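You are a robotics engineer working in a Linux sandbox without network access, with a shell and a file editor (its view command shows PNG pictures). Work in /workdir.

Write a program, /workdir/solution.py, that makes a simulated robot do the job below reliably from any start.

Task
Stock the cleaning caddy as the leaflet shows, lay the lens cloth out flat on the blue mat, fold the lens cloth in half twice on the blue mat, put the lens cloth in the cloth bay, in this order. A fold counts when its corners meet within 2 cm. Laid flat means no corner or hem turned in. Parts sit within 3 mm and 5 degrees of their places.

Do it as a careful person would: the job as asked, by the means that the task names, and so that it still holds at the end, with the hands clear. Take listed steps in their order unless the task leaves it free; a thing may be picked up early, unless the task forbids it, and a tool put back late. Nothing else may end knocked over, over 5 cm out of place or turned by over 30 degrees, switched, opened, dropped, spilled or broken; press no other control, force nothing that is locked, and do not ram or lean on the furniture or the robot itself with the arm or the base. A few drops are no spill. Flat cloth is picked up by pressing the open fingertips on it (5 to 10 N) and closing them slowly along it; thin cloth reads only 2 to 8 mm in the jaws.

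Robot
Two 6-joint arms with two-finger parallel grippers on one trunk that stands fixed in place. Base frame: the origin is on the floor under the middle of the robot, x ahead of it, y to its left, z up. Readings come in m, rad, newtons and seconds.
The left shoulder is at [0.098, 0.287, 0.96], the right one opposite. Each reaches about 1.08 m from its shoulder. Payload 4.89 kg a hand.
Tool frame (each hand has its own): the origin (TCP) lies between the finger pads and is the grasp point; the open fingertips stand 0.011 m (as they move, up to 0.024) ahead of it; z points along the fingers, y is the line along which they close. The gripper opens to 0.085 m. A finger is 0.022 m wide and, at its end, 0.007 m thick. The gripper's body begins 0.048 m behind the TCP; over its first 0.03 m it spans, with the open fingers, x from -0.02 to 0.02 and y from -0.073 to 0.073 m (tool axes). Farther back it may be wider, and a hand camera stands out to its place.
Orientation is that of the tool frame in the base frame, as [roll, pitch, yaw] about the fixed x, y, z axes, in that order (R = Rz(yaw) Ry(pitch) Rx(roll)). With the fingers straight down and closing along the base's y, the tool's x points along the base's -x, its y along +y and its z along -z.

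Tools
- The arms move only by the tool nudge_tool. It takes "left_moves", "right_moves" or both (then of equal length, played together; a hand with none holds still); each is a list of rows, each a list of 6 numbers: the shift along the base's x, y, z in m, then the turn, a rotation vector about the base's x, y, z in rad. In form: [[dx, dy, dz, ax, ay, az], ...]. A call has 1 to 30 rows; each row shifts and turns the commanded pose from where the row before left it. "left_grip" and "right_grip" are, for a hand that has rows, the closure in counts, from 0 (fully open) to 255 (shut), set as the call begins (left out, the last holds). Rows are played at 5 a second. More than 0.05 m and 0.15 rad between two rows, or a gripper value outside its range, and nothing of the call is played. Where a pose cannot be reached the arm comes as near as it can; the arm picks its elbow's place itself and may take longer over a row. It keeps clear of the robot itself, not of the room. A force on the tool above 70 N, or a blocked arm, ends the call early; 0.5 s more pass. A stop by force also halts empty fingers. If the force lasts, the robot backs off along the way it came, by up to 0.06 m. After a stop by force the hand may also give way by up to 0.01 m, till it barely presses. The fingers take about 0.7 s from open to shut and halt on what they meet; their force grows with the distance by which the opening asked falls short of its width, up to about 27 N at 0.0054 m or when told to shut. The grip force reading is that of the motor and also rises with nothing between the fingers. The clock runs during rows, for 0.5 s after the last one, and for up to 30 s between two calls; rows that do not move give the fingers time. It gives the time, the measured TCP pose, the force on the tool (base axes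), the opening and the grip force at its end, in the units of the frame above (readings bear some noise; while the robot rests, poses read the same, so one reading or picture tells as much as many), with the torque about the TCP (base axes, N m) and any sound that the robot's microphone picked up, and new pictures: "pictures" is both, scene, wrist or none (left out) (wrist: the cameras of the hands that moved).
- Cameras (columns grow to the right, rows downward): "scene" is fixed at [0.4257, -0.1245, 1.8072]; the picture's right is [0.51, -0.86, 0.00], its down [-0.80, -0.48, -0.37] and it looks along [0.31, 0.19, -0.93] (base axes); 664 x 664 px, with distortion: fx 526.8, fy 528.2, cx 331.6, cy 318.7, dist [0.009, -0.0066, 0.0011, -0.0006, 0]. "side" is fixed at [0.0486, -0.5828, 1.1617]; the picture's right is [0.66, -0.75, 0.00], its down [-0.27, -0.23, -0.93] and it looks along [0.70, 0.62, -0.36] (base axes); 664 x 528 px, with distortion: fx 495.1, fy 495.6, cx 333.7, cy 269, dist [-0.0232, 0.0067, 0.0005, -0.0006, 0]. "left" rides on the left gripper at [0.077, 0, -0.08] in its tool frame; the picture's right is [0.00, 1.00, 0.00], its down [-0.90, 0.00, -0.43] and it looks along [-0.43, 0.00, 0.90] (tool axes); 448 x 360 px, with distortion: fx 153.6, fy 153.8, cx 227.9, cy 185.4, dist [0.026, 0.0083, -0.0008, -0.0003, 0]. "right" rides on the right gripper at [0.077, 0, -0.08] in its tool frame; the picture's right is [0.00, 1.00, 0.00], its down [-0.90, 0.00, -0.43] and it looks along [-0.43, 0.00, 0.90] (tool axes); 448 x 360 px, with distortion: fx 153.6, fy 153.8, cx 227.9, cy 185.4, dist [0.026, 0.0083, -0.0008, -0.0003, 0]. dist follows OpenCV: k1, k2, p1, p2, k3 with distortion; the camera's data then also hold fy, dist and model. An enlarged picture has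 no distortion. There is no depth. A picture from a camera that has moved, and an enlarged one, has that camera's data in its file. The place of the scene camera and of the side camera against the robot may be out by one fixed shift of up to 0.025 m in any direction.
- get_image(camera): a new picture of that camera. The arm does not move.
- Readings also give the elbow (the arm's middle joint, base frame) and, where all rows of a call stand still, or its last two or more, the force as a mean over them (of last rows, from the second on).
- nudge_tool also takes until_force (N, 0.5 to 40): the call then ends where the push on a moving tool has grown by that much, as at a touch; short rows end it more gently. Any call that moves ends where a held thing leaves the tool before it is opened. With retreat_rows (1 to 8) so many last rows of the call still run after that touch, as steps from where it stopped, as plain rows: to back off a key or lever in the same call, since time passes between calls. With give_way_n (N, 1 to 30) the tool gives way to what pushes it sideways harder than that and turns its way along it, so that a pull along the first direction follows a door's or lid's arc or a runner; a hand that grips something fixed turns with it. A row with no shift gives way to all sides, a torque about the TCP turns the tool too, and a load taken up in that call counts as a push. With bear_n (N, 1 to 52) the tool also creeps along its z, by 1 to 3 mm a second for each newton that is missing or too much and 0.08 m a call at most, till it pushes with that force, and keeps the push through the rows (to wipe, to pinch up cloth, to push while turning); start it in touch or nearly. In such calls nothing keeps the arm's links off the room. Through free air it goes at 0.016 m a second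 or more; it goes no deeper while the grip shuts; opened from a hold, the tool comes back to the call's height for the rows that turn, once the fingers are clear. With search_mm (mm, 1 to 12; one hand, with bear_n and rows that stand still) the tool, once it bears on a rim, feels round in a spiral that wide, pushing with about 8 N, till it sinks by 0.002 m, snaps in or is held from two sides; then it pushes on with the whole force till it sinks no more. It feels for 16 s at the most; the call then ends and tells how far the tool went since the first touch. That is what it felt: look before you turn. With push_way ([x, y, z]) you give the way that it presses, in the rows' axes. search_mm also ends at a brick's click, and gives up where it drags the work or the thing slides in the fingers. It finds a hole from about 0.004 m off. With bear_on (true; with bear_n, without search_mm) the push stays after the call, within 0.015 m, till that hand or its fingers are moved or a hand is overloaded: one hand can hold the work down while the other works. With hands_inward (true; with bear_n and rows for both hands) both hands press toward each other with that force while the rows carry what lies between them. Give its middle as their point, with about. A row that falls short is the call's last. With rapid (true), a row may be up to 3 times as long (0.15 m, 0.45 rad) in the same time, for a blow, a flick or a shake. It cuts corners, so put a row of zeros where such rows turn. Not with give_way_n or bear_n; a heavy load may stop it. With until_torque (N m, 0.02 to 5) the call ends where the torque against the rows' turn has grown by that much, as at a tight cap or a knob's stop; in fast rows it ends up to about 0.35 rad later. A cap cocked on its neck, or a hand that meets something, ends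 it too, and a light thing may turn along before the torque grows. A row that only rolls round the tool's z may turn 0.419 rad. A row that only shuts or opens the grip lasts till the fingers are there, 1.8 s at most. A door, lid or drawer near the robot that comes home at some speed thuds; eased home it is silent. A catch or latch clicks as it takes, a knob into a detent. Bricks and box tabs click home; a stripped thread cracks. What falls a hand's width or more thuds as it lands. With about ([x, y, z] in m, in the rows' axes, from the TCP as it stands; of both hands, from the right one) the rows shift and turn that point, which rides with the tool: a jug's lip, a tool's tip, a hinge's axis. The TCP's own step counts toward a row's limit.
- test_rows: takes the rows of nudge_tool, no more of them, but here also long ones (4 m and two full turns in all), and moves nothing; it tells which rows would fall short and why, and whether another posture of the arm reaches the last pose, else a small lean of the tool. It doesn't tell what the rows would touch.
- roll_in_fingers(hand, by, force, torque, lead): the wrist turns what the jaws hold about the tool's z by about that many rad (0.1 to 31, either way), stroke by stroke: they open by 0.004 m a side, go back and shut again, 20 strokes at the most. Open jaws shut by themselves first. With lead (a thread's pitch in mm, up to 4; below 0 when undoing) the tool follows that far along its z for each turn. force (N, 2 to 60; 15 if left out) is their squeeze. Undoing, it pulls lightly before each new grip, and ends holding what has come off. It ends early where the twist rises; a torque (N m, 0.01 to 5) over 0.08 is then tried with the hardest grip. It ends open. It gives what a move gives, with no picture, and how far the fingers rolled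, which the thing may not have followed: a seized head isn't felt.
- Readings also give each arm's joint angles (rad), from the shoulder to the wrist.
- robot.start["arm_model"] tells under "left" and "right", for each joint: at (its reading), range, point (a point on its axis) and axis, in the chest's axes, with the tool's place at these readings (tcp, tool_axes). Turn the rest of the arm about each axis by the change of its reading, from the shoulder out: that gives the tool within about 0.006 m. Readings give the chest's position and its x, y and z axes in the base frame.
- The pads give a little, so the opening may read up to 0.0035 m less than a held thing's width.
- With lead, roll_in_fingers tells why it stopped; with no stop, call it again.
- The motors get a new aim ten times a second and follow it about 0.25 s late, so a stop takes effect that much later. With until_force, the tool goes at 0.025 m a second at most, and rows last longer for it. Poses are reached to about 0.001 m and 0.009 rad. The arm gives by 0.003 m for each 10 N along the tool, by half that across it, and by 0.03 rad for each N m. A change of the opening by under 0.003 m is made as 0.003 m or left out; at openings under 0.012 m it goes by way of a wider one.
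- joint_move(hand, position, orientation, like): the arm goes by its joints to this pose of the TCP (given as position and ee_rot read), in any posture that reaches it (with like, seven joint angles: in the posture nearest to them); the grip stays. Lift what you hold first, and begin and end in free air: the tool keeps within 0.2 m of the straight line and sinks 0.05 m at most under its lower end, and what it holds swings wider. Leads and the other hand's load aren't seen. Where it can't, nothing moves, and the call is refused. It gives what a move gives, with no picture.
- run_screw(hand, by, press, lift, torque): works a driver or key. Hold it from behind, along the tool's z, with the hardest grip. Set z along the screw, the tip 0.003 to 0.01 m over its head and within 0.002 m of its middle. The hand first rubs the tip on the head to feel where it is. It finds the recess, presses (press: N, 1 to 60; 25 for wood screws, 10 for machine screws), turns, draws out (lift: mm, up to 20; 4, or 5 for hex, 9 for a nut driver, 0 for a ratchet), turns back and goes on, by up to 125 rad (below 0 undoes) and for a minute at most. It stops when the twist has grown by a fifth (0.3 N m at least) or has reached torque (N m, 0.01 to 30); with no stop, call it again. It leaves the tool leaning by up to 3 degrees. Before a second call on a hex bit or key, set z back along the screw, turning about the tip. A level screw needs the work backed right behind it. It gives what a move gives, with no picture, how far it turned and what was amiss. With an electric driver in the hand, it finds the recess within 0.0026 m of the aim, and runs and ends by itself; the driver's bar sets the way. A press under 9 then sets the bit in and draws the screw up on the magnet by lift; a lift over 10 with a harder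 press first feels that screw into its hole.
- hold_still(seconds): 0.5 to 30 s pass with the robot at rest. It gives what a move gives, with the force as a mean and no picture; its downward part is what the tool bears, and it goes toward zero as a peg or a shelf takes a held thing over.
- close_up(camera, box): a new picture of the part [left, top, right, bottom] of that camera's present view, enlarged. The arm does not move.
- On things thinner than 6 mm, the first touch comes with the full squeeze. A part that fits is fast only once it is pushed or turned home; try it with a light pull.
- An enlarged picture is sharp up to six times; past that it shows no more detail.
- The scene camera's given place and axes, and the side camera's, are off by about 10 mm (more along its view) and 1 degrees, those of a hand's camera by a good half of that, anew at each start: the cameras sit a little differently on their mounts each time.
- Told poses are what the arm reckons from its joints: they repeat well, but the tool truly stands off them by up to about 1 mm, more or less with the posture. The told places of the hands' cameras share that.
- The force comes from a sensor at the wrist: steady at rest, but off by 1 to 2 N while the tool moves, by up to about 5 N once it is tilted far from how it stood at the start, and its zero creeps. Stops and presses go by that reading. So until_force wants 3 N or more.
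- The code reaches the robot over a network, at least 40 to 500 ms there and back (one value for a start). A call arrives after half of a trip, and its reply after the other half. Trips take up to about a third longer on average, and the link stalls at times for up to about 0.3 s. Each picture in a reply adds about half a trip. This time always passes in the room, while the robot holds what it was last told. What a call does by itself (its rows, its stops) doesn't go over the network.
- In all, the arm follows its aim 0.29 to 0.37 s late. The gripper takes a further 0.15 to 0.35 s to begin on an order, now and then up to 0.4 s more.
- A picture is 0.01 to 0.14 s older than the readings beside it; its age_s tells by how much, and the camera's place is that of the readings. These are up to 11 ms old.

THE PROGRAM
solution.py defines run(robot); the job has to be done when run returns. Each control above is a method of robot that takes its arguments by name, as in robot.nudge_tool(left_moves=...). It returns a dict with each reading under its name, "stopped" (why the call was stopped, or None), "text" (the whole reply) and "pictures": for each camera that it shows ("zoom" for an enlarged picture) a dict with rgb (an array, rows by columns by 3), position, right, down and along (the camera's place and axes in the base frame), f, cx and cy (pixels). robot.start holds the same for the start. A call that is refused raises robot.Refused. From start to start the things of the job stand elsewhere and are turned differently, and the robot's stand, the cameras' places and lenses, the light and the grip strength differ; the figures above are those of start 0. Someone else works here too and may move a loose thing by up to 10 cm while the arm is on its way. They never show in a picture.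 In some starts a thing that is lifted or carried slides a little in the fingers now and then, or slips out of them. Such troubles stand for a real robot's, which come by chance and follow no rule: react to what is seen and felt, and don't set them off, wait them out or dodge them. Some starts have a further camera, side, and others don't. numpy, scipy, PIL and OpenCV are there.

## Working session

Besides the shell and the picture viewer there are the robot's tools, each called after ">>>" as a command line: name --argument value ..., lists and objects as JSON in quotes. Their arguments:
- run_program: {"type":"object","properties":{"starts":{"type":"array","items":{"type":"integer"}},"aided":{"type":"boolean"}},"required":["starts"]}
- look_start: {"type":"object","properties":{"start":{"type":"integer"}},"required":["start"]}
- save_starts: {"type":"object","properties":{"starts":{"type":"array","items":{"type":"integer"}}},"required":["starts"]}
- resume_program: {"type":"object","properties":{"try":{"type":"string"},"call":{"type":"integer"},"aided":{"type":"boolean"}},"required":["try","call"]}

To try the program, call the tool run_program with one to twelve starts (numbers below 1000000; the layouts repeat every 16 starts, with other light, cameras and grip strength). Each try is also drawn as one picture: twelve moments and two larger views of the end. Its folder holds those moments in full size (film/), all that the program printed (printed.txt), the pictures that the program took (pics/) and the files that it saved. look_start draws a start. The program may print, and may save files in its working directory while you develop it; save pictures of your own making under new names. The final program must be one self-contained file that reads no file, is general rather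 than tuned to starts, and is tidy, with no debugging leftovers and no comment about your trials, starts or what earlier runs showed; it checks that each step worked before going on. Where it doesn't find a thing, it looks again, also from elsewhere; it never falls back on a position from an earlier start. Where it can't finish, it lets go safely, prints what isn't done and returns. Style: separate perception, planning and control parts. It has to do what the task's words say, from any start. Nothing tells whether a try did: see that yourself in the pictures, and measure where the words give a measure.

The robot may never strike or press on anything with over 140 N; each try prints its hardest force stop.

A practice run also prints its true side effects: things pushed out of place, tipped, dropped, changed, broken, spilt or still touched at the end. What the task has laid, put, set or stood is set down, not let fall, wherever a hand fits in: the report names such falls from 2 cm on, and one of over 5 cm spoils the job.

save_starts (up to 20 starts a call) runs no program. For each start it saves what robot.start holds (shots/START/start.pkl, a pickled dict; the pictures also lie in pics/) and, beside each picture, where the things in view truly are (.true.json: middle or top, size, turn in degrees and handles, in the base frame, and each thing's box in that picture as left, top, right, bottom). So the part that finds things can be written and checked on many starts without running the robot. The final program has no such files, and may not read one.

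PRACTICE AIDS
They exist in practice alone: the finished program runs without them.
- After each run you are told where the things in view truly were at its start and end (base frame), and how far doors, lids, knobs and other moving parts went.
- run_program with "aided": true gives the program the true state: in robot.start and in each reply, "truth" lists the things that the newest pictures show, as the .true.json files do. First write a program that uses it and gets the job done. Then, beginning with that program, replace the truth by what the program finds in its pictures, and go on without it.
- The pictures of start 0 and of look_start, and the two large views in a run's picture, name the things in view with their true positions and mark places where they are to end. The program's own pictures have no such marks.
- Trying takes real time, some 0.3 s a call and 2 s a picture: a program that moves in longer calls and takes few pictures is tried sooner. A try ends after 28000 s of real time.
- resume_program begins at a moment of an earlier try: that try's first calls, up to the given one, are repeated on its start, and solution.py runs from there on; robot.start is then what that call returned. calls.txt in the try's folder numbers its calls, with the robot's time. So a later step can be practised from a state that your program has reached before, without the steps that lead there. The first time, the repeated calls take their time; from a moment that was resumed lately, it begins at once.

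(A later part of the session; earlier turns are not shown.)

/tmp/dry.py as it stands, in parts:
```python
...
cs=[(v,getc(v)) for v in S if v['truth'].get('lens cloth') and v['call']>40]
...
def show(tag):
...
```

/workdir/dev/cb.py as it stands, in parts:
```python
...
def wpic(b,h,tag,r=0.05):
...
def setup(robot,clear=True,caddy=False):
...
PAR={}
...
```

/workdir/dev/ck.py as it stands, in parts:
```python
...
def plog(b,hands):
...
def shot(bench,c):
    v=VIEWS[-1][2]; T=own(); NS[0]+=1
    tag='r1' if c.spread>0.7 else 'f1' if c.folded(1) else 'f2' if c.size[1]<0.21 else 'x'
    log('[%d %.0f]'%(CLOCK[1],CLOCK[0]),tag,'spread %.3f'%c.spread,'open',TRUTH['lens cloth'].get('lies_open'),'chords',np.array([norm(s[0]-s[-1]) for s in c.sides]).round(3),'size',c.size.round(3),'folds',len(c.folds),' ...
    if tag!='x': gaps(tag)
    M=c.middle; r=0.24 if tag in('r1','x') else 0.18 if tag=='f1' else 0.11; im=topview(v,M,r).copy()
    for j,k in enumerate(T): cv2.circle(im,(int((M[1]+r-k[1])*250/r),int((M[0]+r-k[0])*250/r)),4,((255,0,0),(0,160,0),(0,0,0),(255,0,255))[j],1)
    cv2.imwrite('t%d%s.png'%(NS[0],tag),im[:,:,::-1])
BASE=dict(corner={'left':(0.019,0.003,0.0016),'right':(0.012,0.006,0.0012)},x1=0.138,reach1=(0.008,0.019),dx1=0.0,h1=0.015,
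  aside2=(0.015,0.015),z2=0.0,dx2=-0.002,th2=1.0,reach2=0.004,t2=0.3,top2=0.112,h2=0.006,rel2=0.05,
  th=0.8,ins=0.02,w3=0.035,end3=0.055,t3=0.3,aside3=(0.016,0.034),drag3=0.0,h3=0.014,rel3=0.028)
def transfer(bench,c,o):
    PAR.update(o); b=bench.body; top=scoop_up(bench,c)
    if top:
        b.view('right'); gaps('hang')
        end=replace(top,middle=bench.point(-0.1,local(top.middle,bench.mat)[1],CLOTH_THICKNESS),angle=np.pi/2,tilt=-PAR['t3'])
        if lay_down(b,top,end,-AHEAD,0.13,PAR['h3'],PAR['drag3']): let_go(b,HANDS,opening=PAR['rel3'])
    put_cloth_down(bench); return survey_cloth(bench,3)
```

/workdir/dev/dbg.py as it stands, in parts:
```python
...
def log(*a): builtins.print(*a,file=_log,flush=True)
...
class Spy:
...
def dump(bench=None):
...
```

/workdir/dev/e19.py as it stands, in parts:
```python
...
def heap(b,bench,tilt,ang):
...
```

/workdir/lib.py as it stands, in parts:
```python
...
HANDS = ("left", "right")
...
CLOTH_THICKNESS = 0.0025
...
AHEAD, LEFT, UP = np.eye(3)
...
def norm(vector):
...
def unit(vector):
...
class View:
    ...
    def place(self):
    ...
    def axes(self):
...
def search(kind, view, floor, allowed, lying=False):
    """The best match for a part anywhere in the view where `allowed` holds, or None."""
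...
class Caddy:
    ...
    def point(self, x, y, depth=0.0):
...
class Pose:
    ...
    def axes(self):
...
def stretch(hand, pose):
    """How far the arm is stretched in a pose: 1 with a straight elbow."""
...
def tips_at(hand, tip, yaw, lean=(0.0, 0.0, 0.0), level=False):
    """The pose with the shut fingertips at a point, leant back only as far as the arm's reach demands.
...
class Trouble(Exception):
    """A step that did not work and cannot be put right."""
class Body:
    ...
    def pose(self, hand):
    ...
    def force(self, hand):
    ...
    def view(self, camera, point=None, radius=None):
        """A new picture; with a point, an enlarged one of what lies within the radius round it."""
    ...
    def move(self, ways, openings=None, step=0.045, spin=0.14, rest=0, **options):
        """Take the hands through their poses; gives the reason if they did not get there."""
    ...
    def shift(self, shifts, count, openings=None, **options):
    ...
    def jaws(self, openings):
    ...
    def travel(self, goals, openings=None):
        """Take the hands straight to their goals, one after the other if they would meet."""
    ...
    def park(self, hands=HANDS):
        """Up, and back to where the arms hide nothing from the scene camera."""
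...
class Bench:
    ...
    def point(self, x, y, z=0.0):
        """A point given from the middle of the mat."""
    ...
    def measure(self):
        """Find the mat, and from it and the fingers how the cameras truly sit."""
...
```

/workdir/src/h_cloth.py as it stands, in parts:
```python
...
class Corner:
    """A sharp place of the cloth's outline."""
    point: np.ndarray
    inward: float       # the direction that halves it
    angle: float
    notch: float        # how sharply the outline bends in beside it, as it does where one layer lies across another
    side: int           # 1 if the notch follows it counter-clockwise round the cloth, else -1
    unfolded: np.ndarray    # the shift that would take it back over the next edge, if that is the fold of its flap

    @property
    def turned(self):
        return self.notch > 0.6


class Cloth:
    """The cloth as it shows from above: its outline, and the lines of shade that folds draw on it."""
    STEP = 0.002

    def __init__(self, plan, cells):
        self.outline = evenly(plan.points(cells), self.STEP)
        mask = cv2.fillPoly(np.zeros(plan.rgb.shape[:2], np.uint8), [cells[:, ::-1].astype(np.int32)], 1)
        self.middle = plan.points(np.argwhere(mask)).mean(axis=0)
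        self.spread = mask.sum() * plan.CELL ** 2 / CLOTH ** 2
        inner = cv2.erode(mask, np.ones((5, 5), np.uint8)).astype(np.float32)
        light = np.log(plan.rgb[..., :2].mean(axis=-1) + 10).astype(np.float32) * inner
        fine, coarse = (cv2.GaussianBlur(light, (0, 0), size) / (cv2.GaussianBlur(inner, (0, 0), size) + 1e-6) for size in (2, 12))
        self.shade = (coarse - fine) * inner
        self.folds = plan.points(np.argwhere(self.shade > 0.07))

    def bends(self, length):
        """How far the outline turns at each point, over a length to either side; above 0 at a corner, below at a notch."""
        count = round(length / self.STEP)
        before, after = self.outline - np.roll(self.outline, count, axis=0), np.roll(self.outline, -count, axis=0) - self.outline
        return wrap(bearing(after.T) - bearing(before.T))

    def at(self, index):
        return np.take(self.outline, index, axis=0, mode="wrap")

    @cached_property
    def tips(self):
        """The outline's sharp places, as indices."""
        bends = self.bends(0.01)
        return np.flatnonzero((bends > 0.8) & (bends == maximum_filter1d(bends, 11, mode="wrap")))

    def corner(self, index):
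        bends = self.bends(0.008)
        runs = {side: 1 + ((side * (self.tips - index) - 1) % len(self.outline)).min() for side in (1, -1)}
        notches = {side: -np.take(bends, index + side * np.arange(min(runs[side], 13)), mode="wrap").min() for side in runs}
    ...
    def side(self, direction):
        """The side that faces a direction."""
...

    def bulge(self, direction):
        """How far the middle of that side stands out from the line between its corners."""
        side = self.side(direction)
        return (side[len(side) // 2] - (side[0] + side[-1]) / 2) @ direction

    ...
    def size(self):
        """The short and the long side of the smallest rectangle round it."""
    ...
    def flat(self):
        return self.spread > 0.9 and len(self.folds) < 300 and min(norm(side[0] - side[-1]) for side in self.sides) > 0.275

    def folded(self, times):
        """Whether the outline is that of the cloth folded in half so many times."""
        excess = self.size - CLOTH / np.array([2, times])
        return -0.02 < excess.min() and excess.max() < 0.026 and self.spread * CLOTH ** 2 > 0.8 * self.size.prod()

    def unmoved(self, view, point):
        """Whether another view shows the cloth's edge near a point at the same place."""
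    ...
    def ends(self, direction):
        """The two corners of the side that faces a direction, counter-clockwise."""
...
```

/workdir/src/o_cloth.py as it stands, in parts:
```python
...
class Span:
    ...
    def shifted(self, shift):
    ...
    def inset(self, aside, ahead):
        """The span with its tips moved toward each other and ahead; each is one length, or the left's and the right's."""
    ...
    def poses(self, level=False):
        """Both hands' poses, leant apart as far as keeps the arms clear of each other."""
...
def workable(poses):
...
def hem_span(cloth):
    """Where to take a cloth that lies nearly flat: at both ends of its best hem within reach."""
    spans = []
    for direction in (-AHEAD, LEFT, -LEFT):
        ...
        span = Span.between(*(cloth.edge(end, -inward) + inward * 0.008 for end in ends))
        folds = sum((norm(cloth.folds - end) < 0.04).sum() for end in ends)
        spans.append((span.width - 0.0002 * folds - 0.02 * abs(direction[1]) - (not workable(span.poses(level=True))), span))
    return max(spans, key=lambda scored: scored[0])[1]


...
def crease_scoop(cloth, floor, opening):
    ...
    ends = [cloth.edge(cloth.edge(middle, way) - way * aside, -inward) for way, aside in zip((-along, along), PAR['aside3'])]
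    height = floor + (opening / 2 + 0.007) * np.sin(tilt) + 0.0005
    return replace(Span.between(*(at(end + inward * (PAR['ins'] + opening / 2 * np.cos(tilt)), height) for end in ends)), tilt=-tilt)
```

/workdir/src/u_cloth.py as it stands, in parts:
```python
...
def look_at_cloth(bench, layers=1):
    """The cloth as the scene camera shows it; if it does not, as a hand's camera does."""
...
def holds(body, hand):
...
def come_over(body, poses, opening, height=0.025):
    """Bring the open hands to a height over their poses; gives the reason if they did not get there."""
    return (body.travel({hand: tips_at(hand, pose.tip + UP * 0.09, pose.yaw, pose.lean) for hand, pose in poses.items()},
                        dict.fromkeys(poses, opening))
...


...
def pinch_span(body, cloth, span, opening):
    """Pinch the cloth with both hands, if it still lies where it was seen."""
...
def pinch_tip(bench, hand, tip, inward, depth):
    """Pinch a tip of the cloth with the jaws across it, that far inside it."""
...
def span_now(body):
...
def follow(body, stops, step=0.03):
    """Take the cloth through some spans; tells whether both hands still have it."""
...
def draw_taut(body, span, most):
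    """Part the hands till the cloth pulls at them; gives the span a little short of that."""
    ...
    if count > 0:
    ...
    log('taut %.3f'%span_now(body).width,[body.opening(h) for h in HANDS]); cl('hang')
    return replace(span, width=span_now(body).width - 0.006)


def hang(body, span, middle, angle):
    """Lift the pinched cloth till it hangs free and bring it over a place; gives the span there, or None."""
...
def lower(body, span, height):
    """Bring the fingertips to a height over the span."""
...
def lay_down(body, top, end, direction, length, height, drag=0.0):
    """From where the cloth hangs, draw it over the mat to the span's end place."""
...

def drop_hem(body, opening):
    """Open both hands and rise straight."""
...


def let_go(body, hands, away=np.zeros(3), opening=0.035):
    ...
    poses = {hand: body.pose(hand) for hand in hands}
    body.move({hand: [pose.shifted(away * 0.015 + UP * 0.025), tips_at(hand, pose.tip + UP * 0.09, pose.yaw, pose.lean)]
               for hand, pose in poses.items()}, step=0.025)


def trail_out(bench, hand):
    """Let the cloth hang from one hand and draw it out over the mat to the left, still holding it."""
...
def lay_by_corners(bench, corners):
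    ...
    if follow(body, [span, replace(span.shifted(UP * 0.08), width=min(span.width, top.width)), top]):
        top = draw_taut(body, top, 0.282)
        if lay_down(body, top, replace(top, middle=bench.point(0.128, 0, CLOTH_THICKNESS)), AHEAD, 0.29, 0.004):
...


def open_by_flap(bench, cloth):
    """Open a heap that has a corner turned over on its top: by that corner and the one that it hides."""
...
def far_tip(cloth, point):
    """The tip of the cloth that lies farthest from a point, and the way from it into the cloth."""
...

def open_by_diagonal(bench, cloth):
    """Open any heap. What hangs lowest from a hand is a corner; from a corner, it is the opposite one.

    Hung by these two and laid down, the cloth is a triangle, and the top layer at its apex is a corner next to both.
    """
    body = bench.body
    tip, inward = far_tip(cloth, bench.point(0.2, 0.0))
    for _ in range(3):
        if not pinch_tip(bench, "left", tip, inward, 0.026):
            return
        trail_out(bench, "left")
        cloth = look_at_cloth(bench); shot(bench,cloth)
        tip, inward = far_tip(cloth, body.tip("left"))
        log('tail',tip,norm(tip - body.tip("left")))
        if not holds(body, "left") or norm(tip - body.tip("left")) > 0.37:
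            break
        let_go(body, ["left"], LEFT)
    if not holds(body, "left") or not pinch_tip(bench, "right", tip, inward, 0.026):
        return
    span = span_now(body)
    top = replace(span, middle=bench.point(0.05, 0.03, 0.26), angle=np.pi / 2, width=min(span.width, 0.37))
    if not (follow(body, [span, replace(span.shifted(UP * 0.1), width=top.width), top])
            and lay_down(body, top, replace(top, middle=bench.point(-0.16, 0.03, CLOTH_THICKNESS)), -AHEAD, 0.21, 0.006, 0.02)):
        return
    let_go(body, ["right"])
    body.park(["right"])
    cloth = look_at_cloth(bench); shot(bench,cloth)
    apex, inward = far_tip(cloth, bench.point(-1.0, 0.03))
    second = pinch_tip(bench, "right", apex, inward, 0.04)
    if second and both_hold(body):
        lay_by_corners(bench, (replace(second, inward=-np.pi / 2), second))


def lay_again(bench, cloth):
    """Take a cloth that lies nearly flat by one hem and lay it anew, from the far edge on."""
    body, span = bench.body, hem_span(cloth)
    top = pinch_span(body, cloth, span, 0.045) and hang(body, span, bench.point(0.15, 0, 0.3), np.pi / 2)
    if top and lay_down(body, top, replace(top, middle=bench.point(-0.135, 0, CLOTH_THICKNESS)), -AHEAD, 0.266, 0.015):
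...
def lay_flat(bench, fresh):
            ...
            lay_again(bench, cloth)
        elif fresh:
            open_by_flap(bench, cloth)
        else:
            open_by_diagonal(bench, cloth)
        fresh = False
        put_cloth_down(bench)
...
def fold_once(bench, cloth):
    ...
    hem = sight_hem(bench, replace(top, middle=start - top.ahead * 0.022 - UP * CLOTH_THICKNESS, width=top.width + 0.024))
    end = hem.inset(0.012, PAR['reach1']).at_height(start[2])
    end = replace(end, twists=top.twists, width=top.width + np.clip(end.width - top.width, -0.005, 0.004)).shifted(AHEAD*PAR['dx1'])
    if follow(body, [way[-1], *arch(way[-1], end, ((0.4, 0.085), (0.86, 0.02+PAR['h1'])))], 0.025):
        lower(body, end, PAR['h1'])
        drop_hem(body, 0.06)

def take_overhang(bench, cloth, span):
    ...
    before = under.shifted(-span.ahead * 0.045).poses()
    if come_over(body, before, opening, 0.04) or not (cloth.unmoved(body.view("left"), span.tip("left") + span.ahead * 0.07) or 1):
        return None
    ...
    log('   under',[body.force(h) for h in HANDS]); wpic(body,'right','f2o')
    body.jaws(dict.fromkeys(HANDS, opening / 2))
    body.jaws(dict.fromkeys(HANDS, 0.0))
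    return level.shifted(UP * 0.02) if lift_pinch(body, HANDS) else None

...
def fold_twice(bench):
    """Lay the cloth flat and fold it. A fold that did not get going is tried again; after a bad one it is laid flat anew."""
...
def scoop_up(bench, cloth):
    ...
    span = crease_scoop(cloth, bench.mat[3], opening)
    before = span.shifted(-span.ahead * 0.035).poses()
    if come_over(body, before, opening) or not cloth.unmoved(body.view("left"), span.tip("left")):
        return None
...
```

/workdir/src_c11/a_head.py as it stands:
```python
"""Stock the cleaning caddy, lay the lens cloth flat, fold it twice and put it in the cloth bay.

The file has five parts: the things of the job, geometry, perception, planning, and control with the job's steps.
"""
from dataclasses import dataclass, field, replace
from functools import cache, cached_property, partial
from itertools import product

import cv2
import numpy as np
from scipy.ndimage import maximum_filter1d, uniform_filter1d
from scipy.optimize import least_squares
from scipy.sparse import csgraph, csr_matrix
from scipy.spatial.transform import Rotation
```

```bash
cd /workdir && cp -r src src_c12 && python3 - <<'E'
import re
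def sub(f,a,b,n=1):
    s=open(f).read(); assert s.count(a)>=1,(f,a); open(f,'w').write(s.replace(a,b) if n==0 else s.replace(a,b,n))
def fn(f,name,new):
    s=open(f).read(); m=re.search(r'\ndef %s\(.*?(?=\n\n\n|\n?\Z)'%name,s,re.S); assert m,name
    open(f,'w').write(s[:m.start()]+'\n'+new.strip('\n')+s[m.end():])
H,O,U='src/h_cloth.py','src/o_cloth.py','src/u_cloth.py'
s=open(H).read()
a=s.index("        inner = cv2.erode(mask"); b=s.index("\n    def bends")
s=s[:a]+s[b:]
s=s.replace('"""The cloth as it shows from above: its outline, and the lines of shade that folds draw on it."""','"""The cloth as it shows from above."""')
a=s.index("    def bulge"); b=s.index("    @cached_property\n    def size")
s=s[:a]+'''    def blunt(self, point):
        """Whether the outline lacks a sharp corner at a point, as it does where the corner is turned in."""
        return self.bends(0.016)[norm(self.outline - point) < 0.007].max() < 1.08

'''+s[b:]
s=s.replace("return self.spread > 0.9 and len(self.folds) < 300 and min(norm(side[0] - side[-1]) for side in self.sides) > 0.275",
 "return self.spread > 0.915 and all(norm(side[0] - side[-1]) > 0.268 and not self.blunt(side[0]) for side in self.sides)")
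s=s.replace("excess.max() < 0.026","excess.max() < PAR['tol']")
open(H,'w').write(s)
sub(O,"""        folds = sum((norm(cloth.folds - end) < 0.04).sum() for end in ends)
        spans.append((span.width - 0.0002 * folds - 0.02 * abs(direction[1]) - (not workable(span.poses(level=True))), span))""",
"""        flaws = cloth.blunt(side[0]) + 1.0 * cloth.blunt(side[-1]) + 0.7 * abs(direction[1]) + 9 * (not workable(span.poses(level=True)))
        spans.append((span.width - 0.05 * flaws, span))""")
sub(O,"np.sin(tilt) + 0.0005","np.sin(tilt) + PAR['dz3']")
sub(U,"draw_taut(body, top, 0.282)","draw_taut(body, top, 0.294)")
sub(U,"span_now(body).width - 0.006","span_now(body).width - 0.005")
fn(U,'drop_hem','''
def drop_hem(body, opening, sweep=np.zeros(3)):
    """Open both hands, moving on by `sweep` so that the inner fingers do not push the hem back, and rise straight."""
    body.shift(dict.fromkeys(HANDS, sweep), 3, dict.fromkeys(HANDS, opening))
    body.shift(dict.fromkeys(HANDS, UP * 0.04), 3)
''')
sub(U,"pose.shifted(away * 0.015 + UP * 0.025)","pose.shifted(away * 0.015 - pose.axes[:, 2] * 0.03)")
fn(U,'open_by_diagonal','''
def open_by_diagonal(bench, cloth):
    """Make a triangle of any heap. What hangs lowest from a hand is a corner; from a corner, it is the opposite one."""
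    body = bench.body
    tip, inward = far_tip(cloth, bench.point(0.2, 0.0))
    for last in (False, True):
        if not pinch_tip(bench, "left", tip, inward, 0.024):
            return
        trail_out(bench, "left")
        cloth = look_at_cloth(bench); shot(bench,cloth)
        tip, inward = far_tip(cloth, body.tip("left"))
        log('tail',tip,norm(tip - body.tip("left")))
        if last or not holds(body, "left") or norm(tip - body.tip("left")) > 0.36:
            break
        let_go(body, ["left"], LEFT)
    if not holds(body, "left") or not pinch_tip(bench, "right", tip, inward, 0.024):
        return
    span = span_now(body)
    end = replace(span, middle=bench.point(-0.03, 0, CLOTH_THICKNESS), angle=np.pi / 4, width=min(span.width + 0.01, 0.375))
    top = end.shifted(UP * 0.25 - end.ahead * 0.21)
    if follow(body, [span, span.shifted(UP * 0.1), top]) and lay_down(body, top, end, end.ahead, 0.19, 0.006):
        let_go(body, HANDS)


def open_triangle(bench, cloth):
    """Draw the upper layer's tip over the long side of the triangle."""
    body, (a, b) = bench.body, cloth.longest
    across = np.cross(UP, unit(b - a))
    across *= np.sign(((a + b) / 2 - cloth.middle) @ across)
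    apex, inward = far_tip(cloth, (a + b) / 2 + across)
    if pinch_tip(bench, "right", apex, inward, 0.036):
        now, reach = body.pose("right"), (a - apex) @ across - 0.035
        start = at(now.tip, bench.mat[3])
        body.move({"right": [tips_at("right", start + across * reach * share + UP * (0.012 + reach * height), now.yaw)
                             for share, height in ((0.3, 0.5), (1.0, 0.75), (1.6, 0.5), (2.0, 0.0))]}, step=0.03)
        let_go(body, ["right"], across)
''')
sub(H,"    @property\n    def flat(self):",'''    @property
    def longest(self):
        """The two of the four corners that lie farthest apart."""
        return max(combinations(self.outline[self.corners], 2), key=lambda ends: norm(ends[0] - ends[1]))

    @property
    def triangular(self):
        return self.spread > 0.42 and norm(np.subtract(*self.longest)) > 0.36

    @property
    def flat(self):''')
sub('src/a_head.py',"from itertools import product","from itertools import combinations, product")
sub(U,"""        elif fresh:
            open_by_flap(bench, cloth)
""","""        elif fresh:
            open_by_flap(bench, cloth)
        elif cloth.triangular:
            open_triangle(bench, cloth)
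""")
fn(U,'lay_again','''
def lay_hem(body, top, middle, direction):
    """Lay out the cloth that hangs by a hem, so that the hem ends at a place."""
    if lay_down(body, top, replace(top, middle=middle), direction, 0.266, PAR['ha']):
        drop_hem(body, 0.05, direction * PAR['sweepa'])


def lay_again(bench, cloth):
    """Take a cloth that lies nearly flat by one hem and lay it anew, from the far edge on."""
    body, span = bench.body, hem_span(cloth)
    top = pinch_span(body, cloth, span, 0.045) and hang(body, span, bench.point(0.15, 0, 0.3), np.pi / 2)
    if top:
        lay_hem(body, top, bench.point(-0.13, 0, CLOTH_THICKNESS), -AHEAD)
''')
sub(U,"""    end = hem.inset(0.012, PAR['reach1'])""","""    if (hem.middle - start) @ AHEAD > 0.004:
        top = top.shifted(at(bench.point(-0.04, -0.16) - top.middle, 0))
        if follow(body, [way[-1], top]):
            lay_hem(body, top, bench.point(-0.04, 0.125, CLOTH_THICKNESS), top.ahead)
        return
    end = hem.inset(0.012, PAR['reach1'])""")
sub(U,"""        lower(body, end, PAR['h1'])
        drop_hem(body, 0.06)""","""        lower(body, end, PAR['h1'])
        drop_hem(body, PAR['rel1'], -end.ahead * PAR['sweep1'])""")
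sub(U,"not (cloth.unmoved(body.view(\"left\"), span.tip(\"left\") + span.ahead * 0.07) or 1)","not cloth.unmoved(body.view(\"left\"), span.tip(\"left\") + span.ahead * 0.07)")
sub(U,"""    before = span.shifted(-span.ahead * 0.035).poses()
    if come_over""","""    before = span.inset(PAR['slice'], -PAR['ins'] - 0.01).poses()
    if come_over""")
sub(U,"""    body.jaws(dict.fromkeys(HANDS, opening / 2))
    body.jaws(dict.fromkeys(HANDS, 0.0))
    plog(body,HANDS); wpic""","""    if PAR['lift3']: body.shift(dict.fromkeys(HANDS, UP*PAR['lift3']), 2)
    log('   in',[body.force(h) for h in HANDS]); wpic(body,'right','f3o')
    body.jaws(dict.fromkeys(HANDS, opening / 2))
    body.jaws(dict.fromkeys(HANDS, 0.0))
    plog(body,HANDS); wpic""")
E
sed -i "s/,'folds',len(c.folds),'flat'/,'flat'/" dev/ck.py
python3 - <<'E'
s=open('/workdir/dev/ck.py').read()
a=s.index('BASE='); b=s.index('def transfer')
s=s[:a]+'''BASE=dict(corner={'left':(0.019,0.003,0.0016),'right':(0.012,0.006,0.0012)},x1=0.141,reach1=(0.008,0.028),dx1=0.0,h1=0.015,rel1=0.06,sweep1=0.0,ha=0.007,sweepa=0.025,tol=0.04,
  aside2=(0.015,0.015),z2=0.0,dx2=-0.002,th2=1.0,reach2=0.008,t2=0.5,top2=0.112,h2=0.006,rel2=0.05,
  th=0.8,ins=0.03,w3=0.04,dz3=0.0,slice=0.0,lift3=0.0,end3=0.055,t3=0.7,aside3=(0.018,0.044),drag3=0.0,h3=0.014,rel3=0.028)
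'''+s[b:]
s=s.replace("PAR.update(o); b=bench.body;","PAR.update(BASE); PAR.update(o); log('VARIANT',o); b=bench.body;").replace("bench.point(-0.1,local","bench.point(-0.07,local").replace("-AHEAD,0.13,","-AHEAD,0.15-PAR['ins'],")
open('/workdir/dev/ck.py','w').write(s)
E
cat > dev/e33.py <<'E'
TA={}; TB=dict(dz3=-0.002); TC=dict(th=0.6,ins=0.025,w3=0.045,dz3=-0.001); TD=dict(th=1.0,ins=0.035,w3=0.035,dz3=-0.001); TE=dict(ins=0.042,w3=0.05,dz3=-0.001)
TF=dict(slice=0.013,dz3=-0.001); TG=dict(lift3=0.012,dz3=-0.001,ins=0.035)
SW=dict(sweep1=0.02,rel1=0.05,h1=0.01,reach1=(0.016,0.032))
VAR={1:({},[TA,TD,TE]),17:({},[TB,TF,TG]),33:({},[TC,TG,TB]),49:({},[TD,TB,TA]),
     14:(SW,[TE,TA,TD]),30:(SW,[TF,TC,TE]),46:({},[TG,TE,TF]),2:({},[TD,TF,TC]),18:(SW,[TB,TD,TG]),34:(dict(again=1),[TE,TA]),
     62:(dict(skip=1),[]),12:(dict(skip=1),[])}
def run(robot):
    b,bench,n=setup(robot); PAR.update(BASE); o,ts=VAR[n]; PAR.update(o); log(VAR[n])
    try:
        bench.measure()
        def limit(v):
            if CLOCK[0]>350: raise Trouble('time')
        Spy.limit=staticmethod(limit)
        c=fold_twice(bench)
        for o in ts:
            if c.size[1]<0.21: c=transfer(bench,c,o)
    except Trouble as e: log('TROUBLE',e)
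    finally: dump(bench)
E
./build.sh dev/dbg.py dev/cb.py dev/ck.py dev/e33.py; cat >> /tmp/dry.py <<'E'
v,c=cs[1]; f.cur=v; open_triangle(bench,c); b.park(); show('tri')
E
python3 /tmp/dry.py > /tmp/dry.out 2>&1; tail -50 /tmp/dry.out | cut -c1-150; grep -n "F3" -A16 /tmp/dry.out
```

```text
   [0.835 0.311 0.769] [ 0.42 -0.5   1.05] [ 0.  0. -1.] [-0.  0. -1.]
   [0.835 0.311 0.769] [ 0.42 -0.5   1.05] [ 0.  0. -1.] [-0.  0. -1.]
   [0.835 0.311 0.769] [ 0.42 -0.5   1.05] [ 0.  0. -1.] [-0.  0. -1.]
   [0.835 0.311 0.789] [ 0.42 -0.5   1.05] [ 0.  0. -1.] [-0.  0. -1.]
   [0.835 0.311 0.789] [ 0.42 -0.5   1.05] [ 0.  0. -1.] [-0.  0. -1.]
   [ 0.738 -0.246  1.2  ] [ 0.42 -0.5   1.05] [ 0.52 -0.38 -0.76] [-0.  0. -1.]
   [ 0.738 -0.246  1.2  ] [ 0.42 -0.5   1.05] [ 0.52 -0.38 -0.76] [-0.  0. -1.]
   [0.749 0.191 0.779] [ 0.42 -0.5   1.05] [-0.   -0.72 -0.7 ] [-0.  0. -1.]
   [0.749 0.191 0.779] [ 0.42 -0.5   1.05] [-0.   -0.72 -0.7 ] [-0.  0. -1.]
   [0.749 0.191 0.869] [ 0.42 -0.5   1.05] [-0.   -0.72 -0.7 ] [-0.  0. -1.]
   [1.031 0.224 0.854] [ 0.42 -0.5   1.05] [ 0.4  -0.08 -0.91] [-0.  0. -1.]
   [1.031 0.224 0.799] [ 0.42 -0.5   1.05] [ 0.38 -0.08 -0.92] [-0.  0. -1.]
   [1.031 0.224 0.767] [ 0.42 -0.5   1.05] [ 0.38 -0.08 -0.92] [-0.  0. -1.]
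   [1.031 0.224 0.767] [ 0.42 -0.5   1.05] [ 0.38 -0.08 -0.92] [-0.  0. -1.]
   [1.031 0.224 0.767] [ 0.42 -0.5   1.05] [ 0.38 -0.08 -0.92] [-0.  0. -1.]
   [1.031 0.224 0.787] [ 0.42 -0.5   1.05] [ 0.38 -0.08 -0.92] [-0.  0. -1.]
   [1.031 0.224 0.787] [ 0.42 -0.5   1.05] [ 0.38 -0.08 -0.92] [-0.  0. -1.]
   [ 0.738 -0.246  1.2  ] [ 0.42 -0.5   1.05] [ 0.52 -0.38 -0.76] [-0.  0. -1.]
   [ 0.738 -0.246  1.2  ] [ 0.42 -0.5   1.05] [ 0.52 -0.38 -0.76] [-0.  0. -1.]
   [0.749 0.191 0.779] [ 0.42 -0.5   1.05] [ 0.   -0.72 -0.7 ] [-0.  0. -1.]
   [0.749 0.191 0.779] [1.022 0.223 0.812] [ 0.   -0.72 -0.7 ] [0.41 0.05 0.91]
   [0.749 0.191 0.779] [1.009 0.229 0.781] [ 0.   -0.72 -0.7 ] [ 0.97 -0.21 -0.13]
   [0.749 0.191 0.779] [1.009 0.229 0.749] [ 0.   -0.72 -0.7 ] [ 0.97 -0.21 -0.13]
   [0.749 0.191 0.779] [1.009 0.229 0.749] [ 0.   -0.72 -0.7 ] [ 0.97 -0.21 -0.13]
   [0.749 0.191 0.779] [1.009 0.229 0.749] [ 0.   -0.72 -0.7 ] [ 0.97 -0.21 -0.13]
   [0.749 0.191 0.779] [1.009 0.229 0.769] [ 0.   -0.72 -0.7 ] [ 0.97 -0.21 -0.13]
   [0.694 0.239 0.944] [0.867 0.007 0.944] [-0.  0. -1.] [ 0.14  0.05 -0.99]
   [0.745 0.128 1.018] [ 0.536 -0.081  1.018] [-0.  0. -1.] [-0. -0. -1.]
   [ 0.887 -0.016  0.784] [ 0.681 -0.226  0.784] [ 0.13 -0.05 -0.99] [-0. -0. -1.]
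   [ 0.89  -0.019  0.776] [ 0.684 -0.23   0.774] [ 0.15 -0.05 -0.99] [-0. -0. -1.]
   [ 0.89  -0.019  0.776] [ 0.684 -0.23   0.774] [ 0.15 -0.05 -0.99] [-0. -0. -1.]
   [ 0.889 -0.019  0.866] [ 0.684 -0.23   0.864] [ 0.19 -0.07 -0.98] [-0. -0. -1.]
   [ 0.888 -0.018  0.942] [ 0.684 -0.23   0.943] [ 0.24 -0.09 -0.97] [-0. -0. -1.]
   [0.42 0.5  1.05] [ 0.42 -0.5   1.05] [ 0.  0. -1.] [ 0.  0. -1.]
flap 218.99999999999997
   [0.828 0.11  0.975] [ 0.42 -0.5   1.05] [-0. -0. -1.] [ 0.  0. -1.]
   [0.847 0.247 0.975] [ 0.42 -0.5   1.05] [ 0. -0. -1.] [ 0.  0. -1.]
   [0.42 0.5  1.05] [ 0.42 -0.5   1.05] [ 0.  0. -1.] [ 0.  0. -1.]
tri 246.1999999999999
   [0.42 0.5  1.05] [1.01  0.225 0.812] [ 0.  0. -1.] [0.4  0.06 0.91]
   [0.42 0.5  1.05] [0.997 0.231 0.781] [ 0.  0. -1.] [ 0.97 -0.18 -0.13]
   [0.42 0.5  1.05] [0.997 0.231 0.749] [ 0.  0. -1.] [ 0.97 -0.18 -0.13]
   [0.42 0.5  1.05] [0.997 0.231 0.749] [ 0.  0. -1.] [ 0.97 -0.18 -0.13]
   [0.42 0.5  1.05] [0.997 0.231 0.749] [ 0.  0. -1.] [ 0.97 -0.18 -0.13]
   [0.42 0.5  1.05] [0.997 0.231 0.769] [ 0.  0. -1.] [ 0.97 -0.18 -0.13]
   [0.42 0.5  1.05] [0.695 0.154 0.778] [ 0.  0. -1.] [ 0.  0. -1.]
   [0.42 0.5  1.05] [0.695 0.154 0.778] [ 0.  0. -1.] [ 0.  0. -1.]
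   [0.42 0.5  1.05] [0.695 0.154 0.868] [ 0.  0. -1.] [ 0.  0. -1.]
   [0.42 0.5  1.05] [0.695 0.154 0.943] [ 0.  0. -1.] [ 0.  0. -1.]
   [0.42 0.5  1.05] [ 0.42 -0.5   1.05] [ 0.  0. -1.] [ 0.  0. -1.]
33:F3 86.39999999999998
34-   [0.737 0.041 0.868] [ 0.722 -0.059  0.868] [ 0.7  -0.14 -0.7 ] [ 0.71 -0.07 -0.7 ]
35-   [0.737 0.041 0.803] [ 0.722 -0.059  0.803] [ 0.7  -0.14 -0.7 ] [ 0.71 -0.07 -0.7 ]
36-   [0.776 0.035 0.778] [ 0.761 -0.065  0.778] [ 0.7  -0.14 -0.7 ] [ 0.71 -0.07 -0.7 ]
37-   [0.776 0.035 0.778] [ 0.761 -0.065  0.778] [ 0.7  -0.14 -0.7 ] [ 0.71 -0.07 -0.7 ]
38-   [0.776 0.035 0.778] [ 0.761 -0.065  0.778] [ 0.7  -0.14 -0.7 ] [ 0.71 -0.07 -0.7 ]
39-   [0.896 0.018 0.965] [ 0.884 -0.084  0.966] [ 0.23 -0.07 -0.97] [ 0.1   0.02 -1.  ]
40-   [0.739 0.018 0.787] [ 0.739 -0.084  0.787] [ 0.64 -0.04 -0.76] [ 0.64  0.04 -0.76]
41-   [0.734 0.018 0.782] [ 0.734 -0.084  0.782] [ 0.64 -0.04 -0.76] [ 0.64  0.04 -0.76]
42-   [0.734 0.018 0.782] [ 0.734 -0.084  0.782] [ 0.64 -0.04 -0.76] [ 0.64  0.04 -0.76]
43-   [0.734 0.018 0.872] [ 0.734 -0.084  0.872] [ 0.64 -0.04 -0.76] [ 0.64  0.04 -0.76]
44-   [0.734 0.018 0.938] [ 0.734 -0.084  0.938] [ 0.64 -0.04 -0.76] [ 0.64  0.04 -0.76]
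45-   [0.42 0.5  1.05] [ 0.42 -0.5   1.05] [-0.  0. -1.] [-0.  0. -1.]
46-again 116.00000000000003
47-   [0.663 0.006 0.858] [ 0.667 -0.258  0.858] [ 0.  0. -1.] [-0. -0. -1.]
48-   [0.663 0.006 0.793] [ 0.667 -0.258  0.793] [ 0.  0. -1.] [-0. -0. -1.]
49-   [0.663 0.006 0.77 ] [ 0.667 -0.258  0.77 ] [ 0.  0. -1.] [-0. -0. -1.]
```

```bash
cd /workdir && python3 - <<'E'
f='src/u_cloth.py'; s=open(f).read()
s=s.replace('''    return (body.travel({hand: tips_at(hand, pose.tip + UP * 0.09''','''    if any(stretch(hand, pose) > 0.98 or norm(pose.lean) > 1.15 for hand, pose in poses.items()):
        return "out of reach"
    return (body.travel({hand: tips_at(hand, pose.tip + UP * 0.09''')
open(f,'w').write(s)
E
./build.sh dev/dbg.py dev/cb.py dev/ck.py dev/e33.py; python3 /tmp/dry.py > /tmp/dry.out 2>&1; tail -3 /tmp/dry.out
```

```text
   [0.42 0.5  1.05] [ 0.42 -0.5   1.05] [ 0. -0. -1.] [-0.  0. -1.]
tri 202.20000000000005
   [0.42 0.5  1.05] [ 0.42 -0.5   1.05] [ 0. -0. -1.] [-0.  0. -1.]
```

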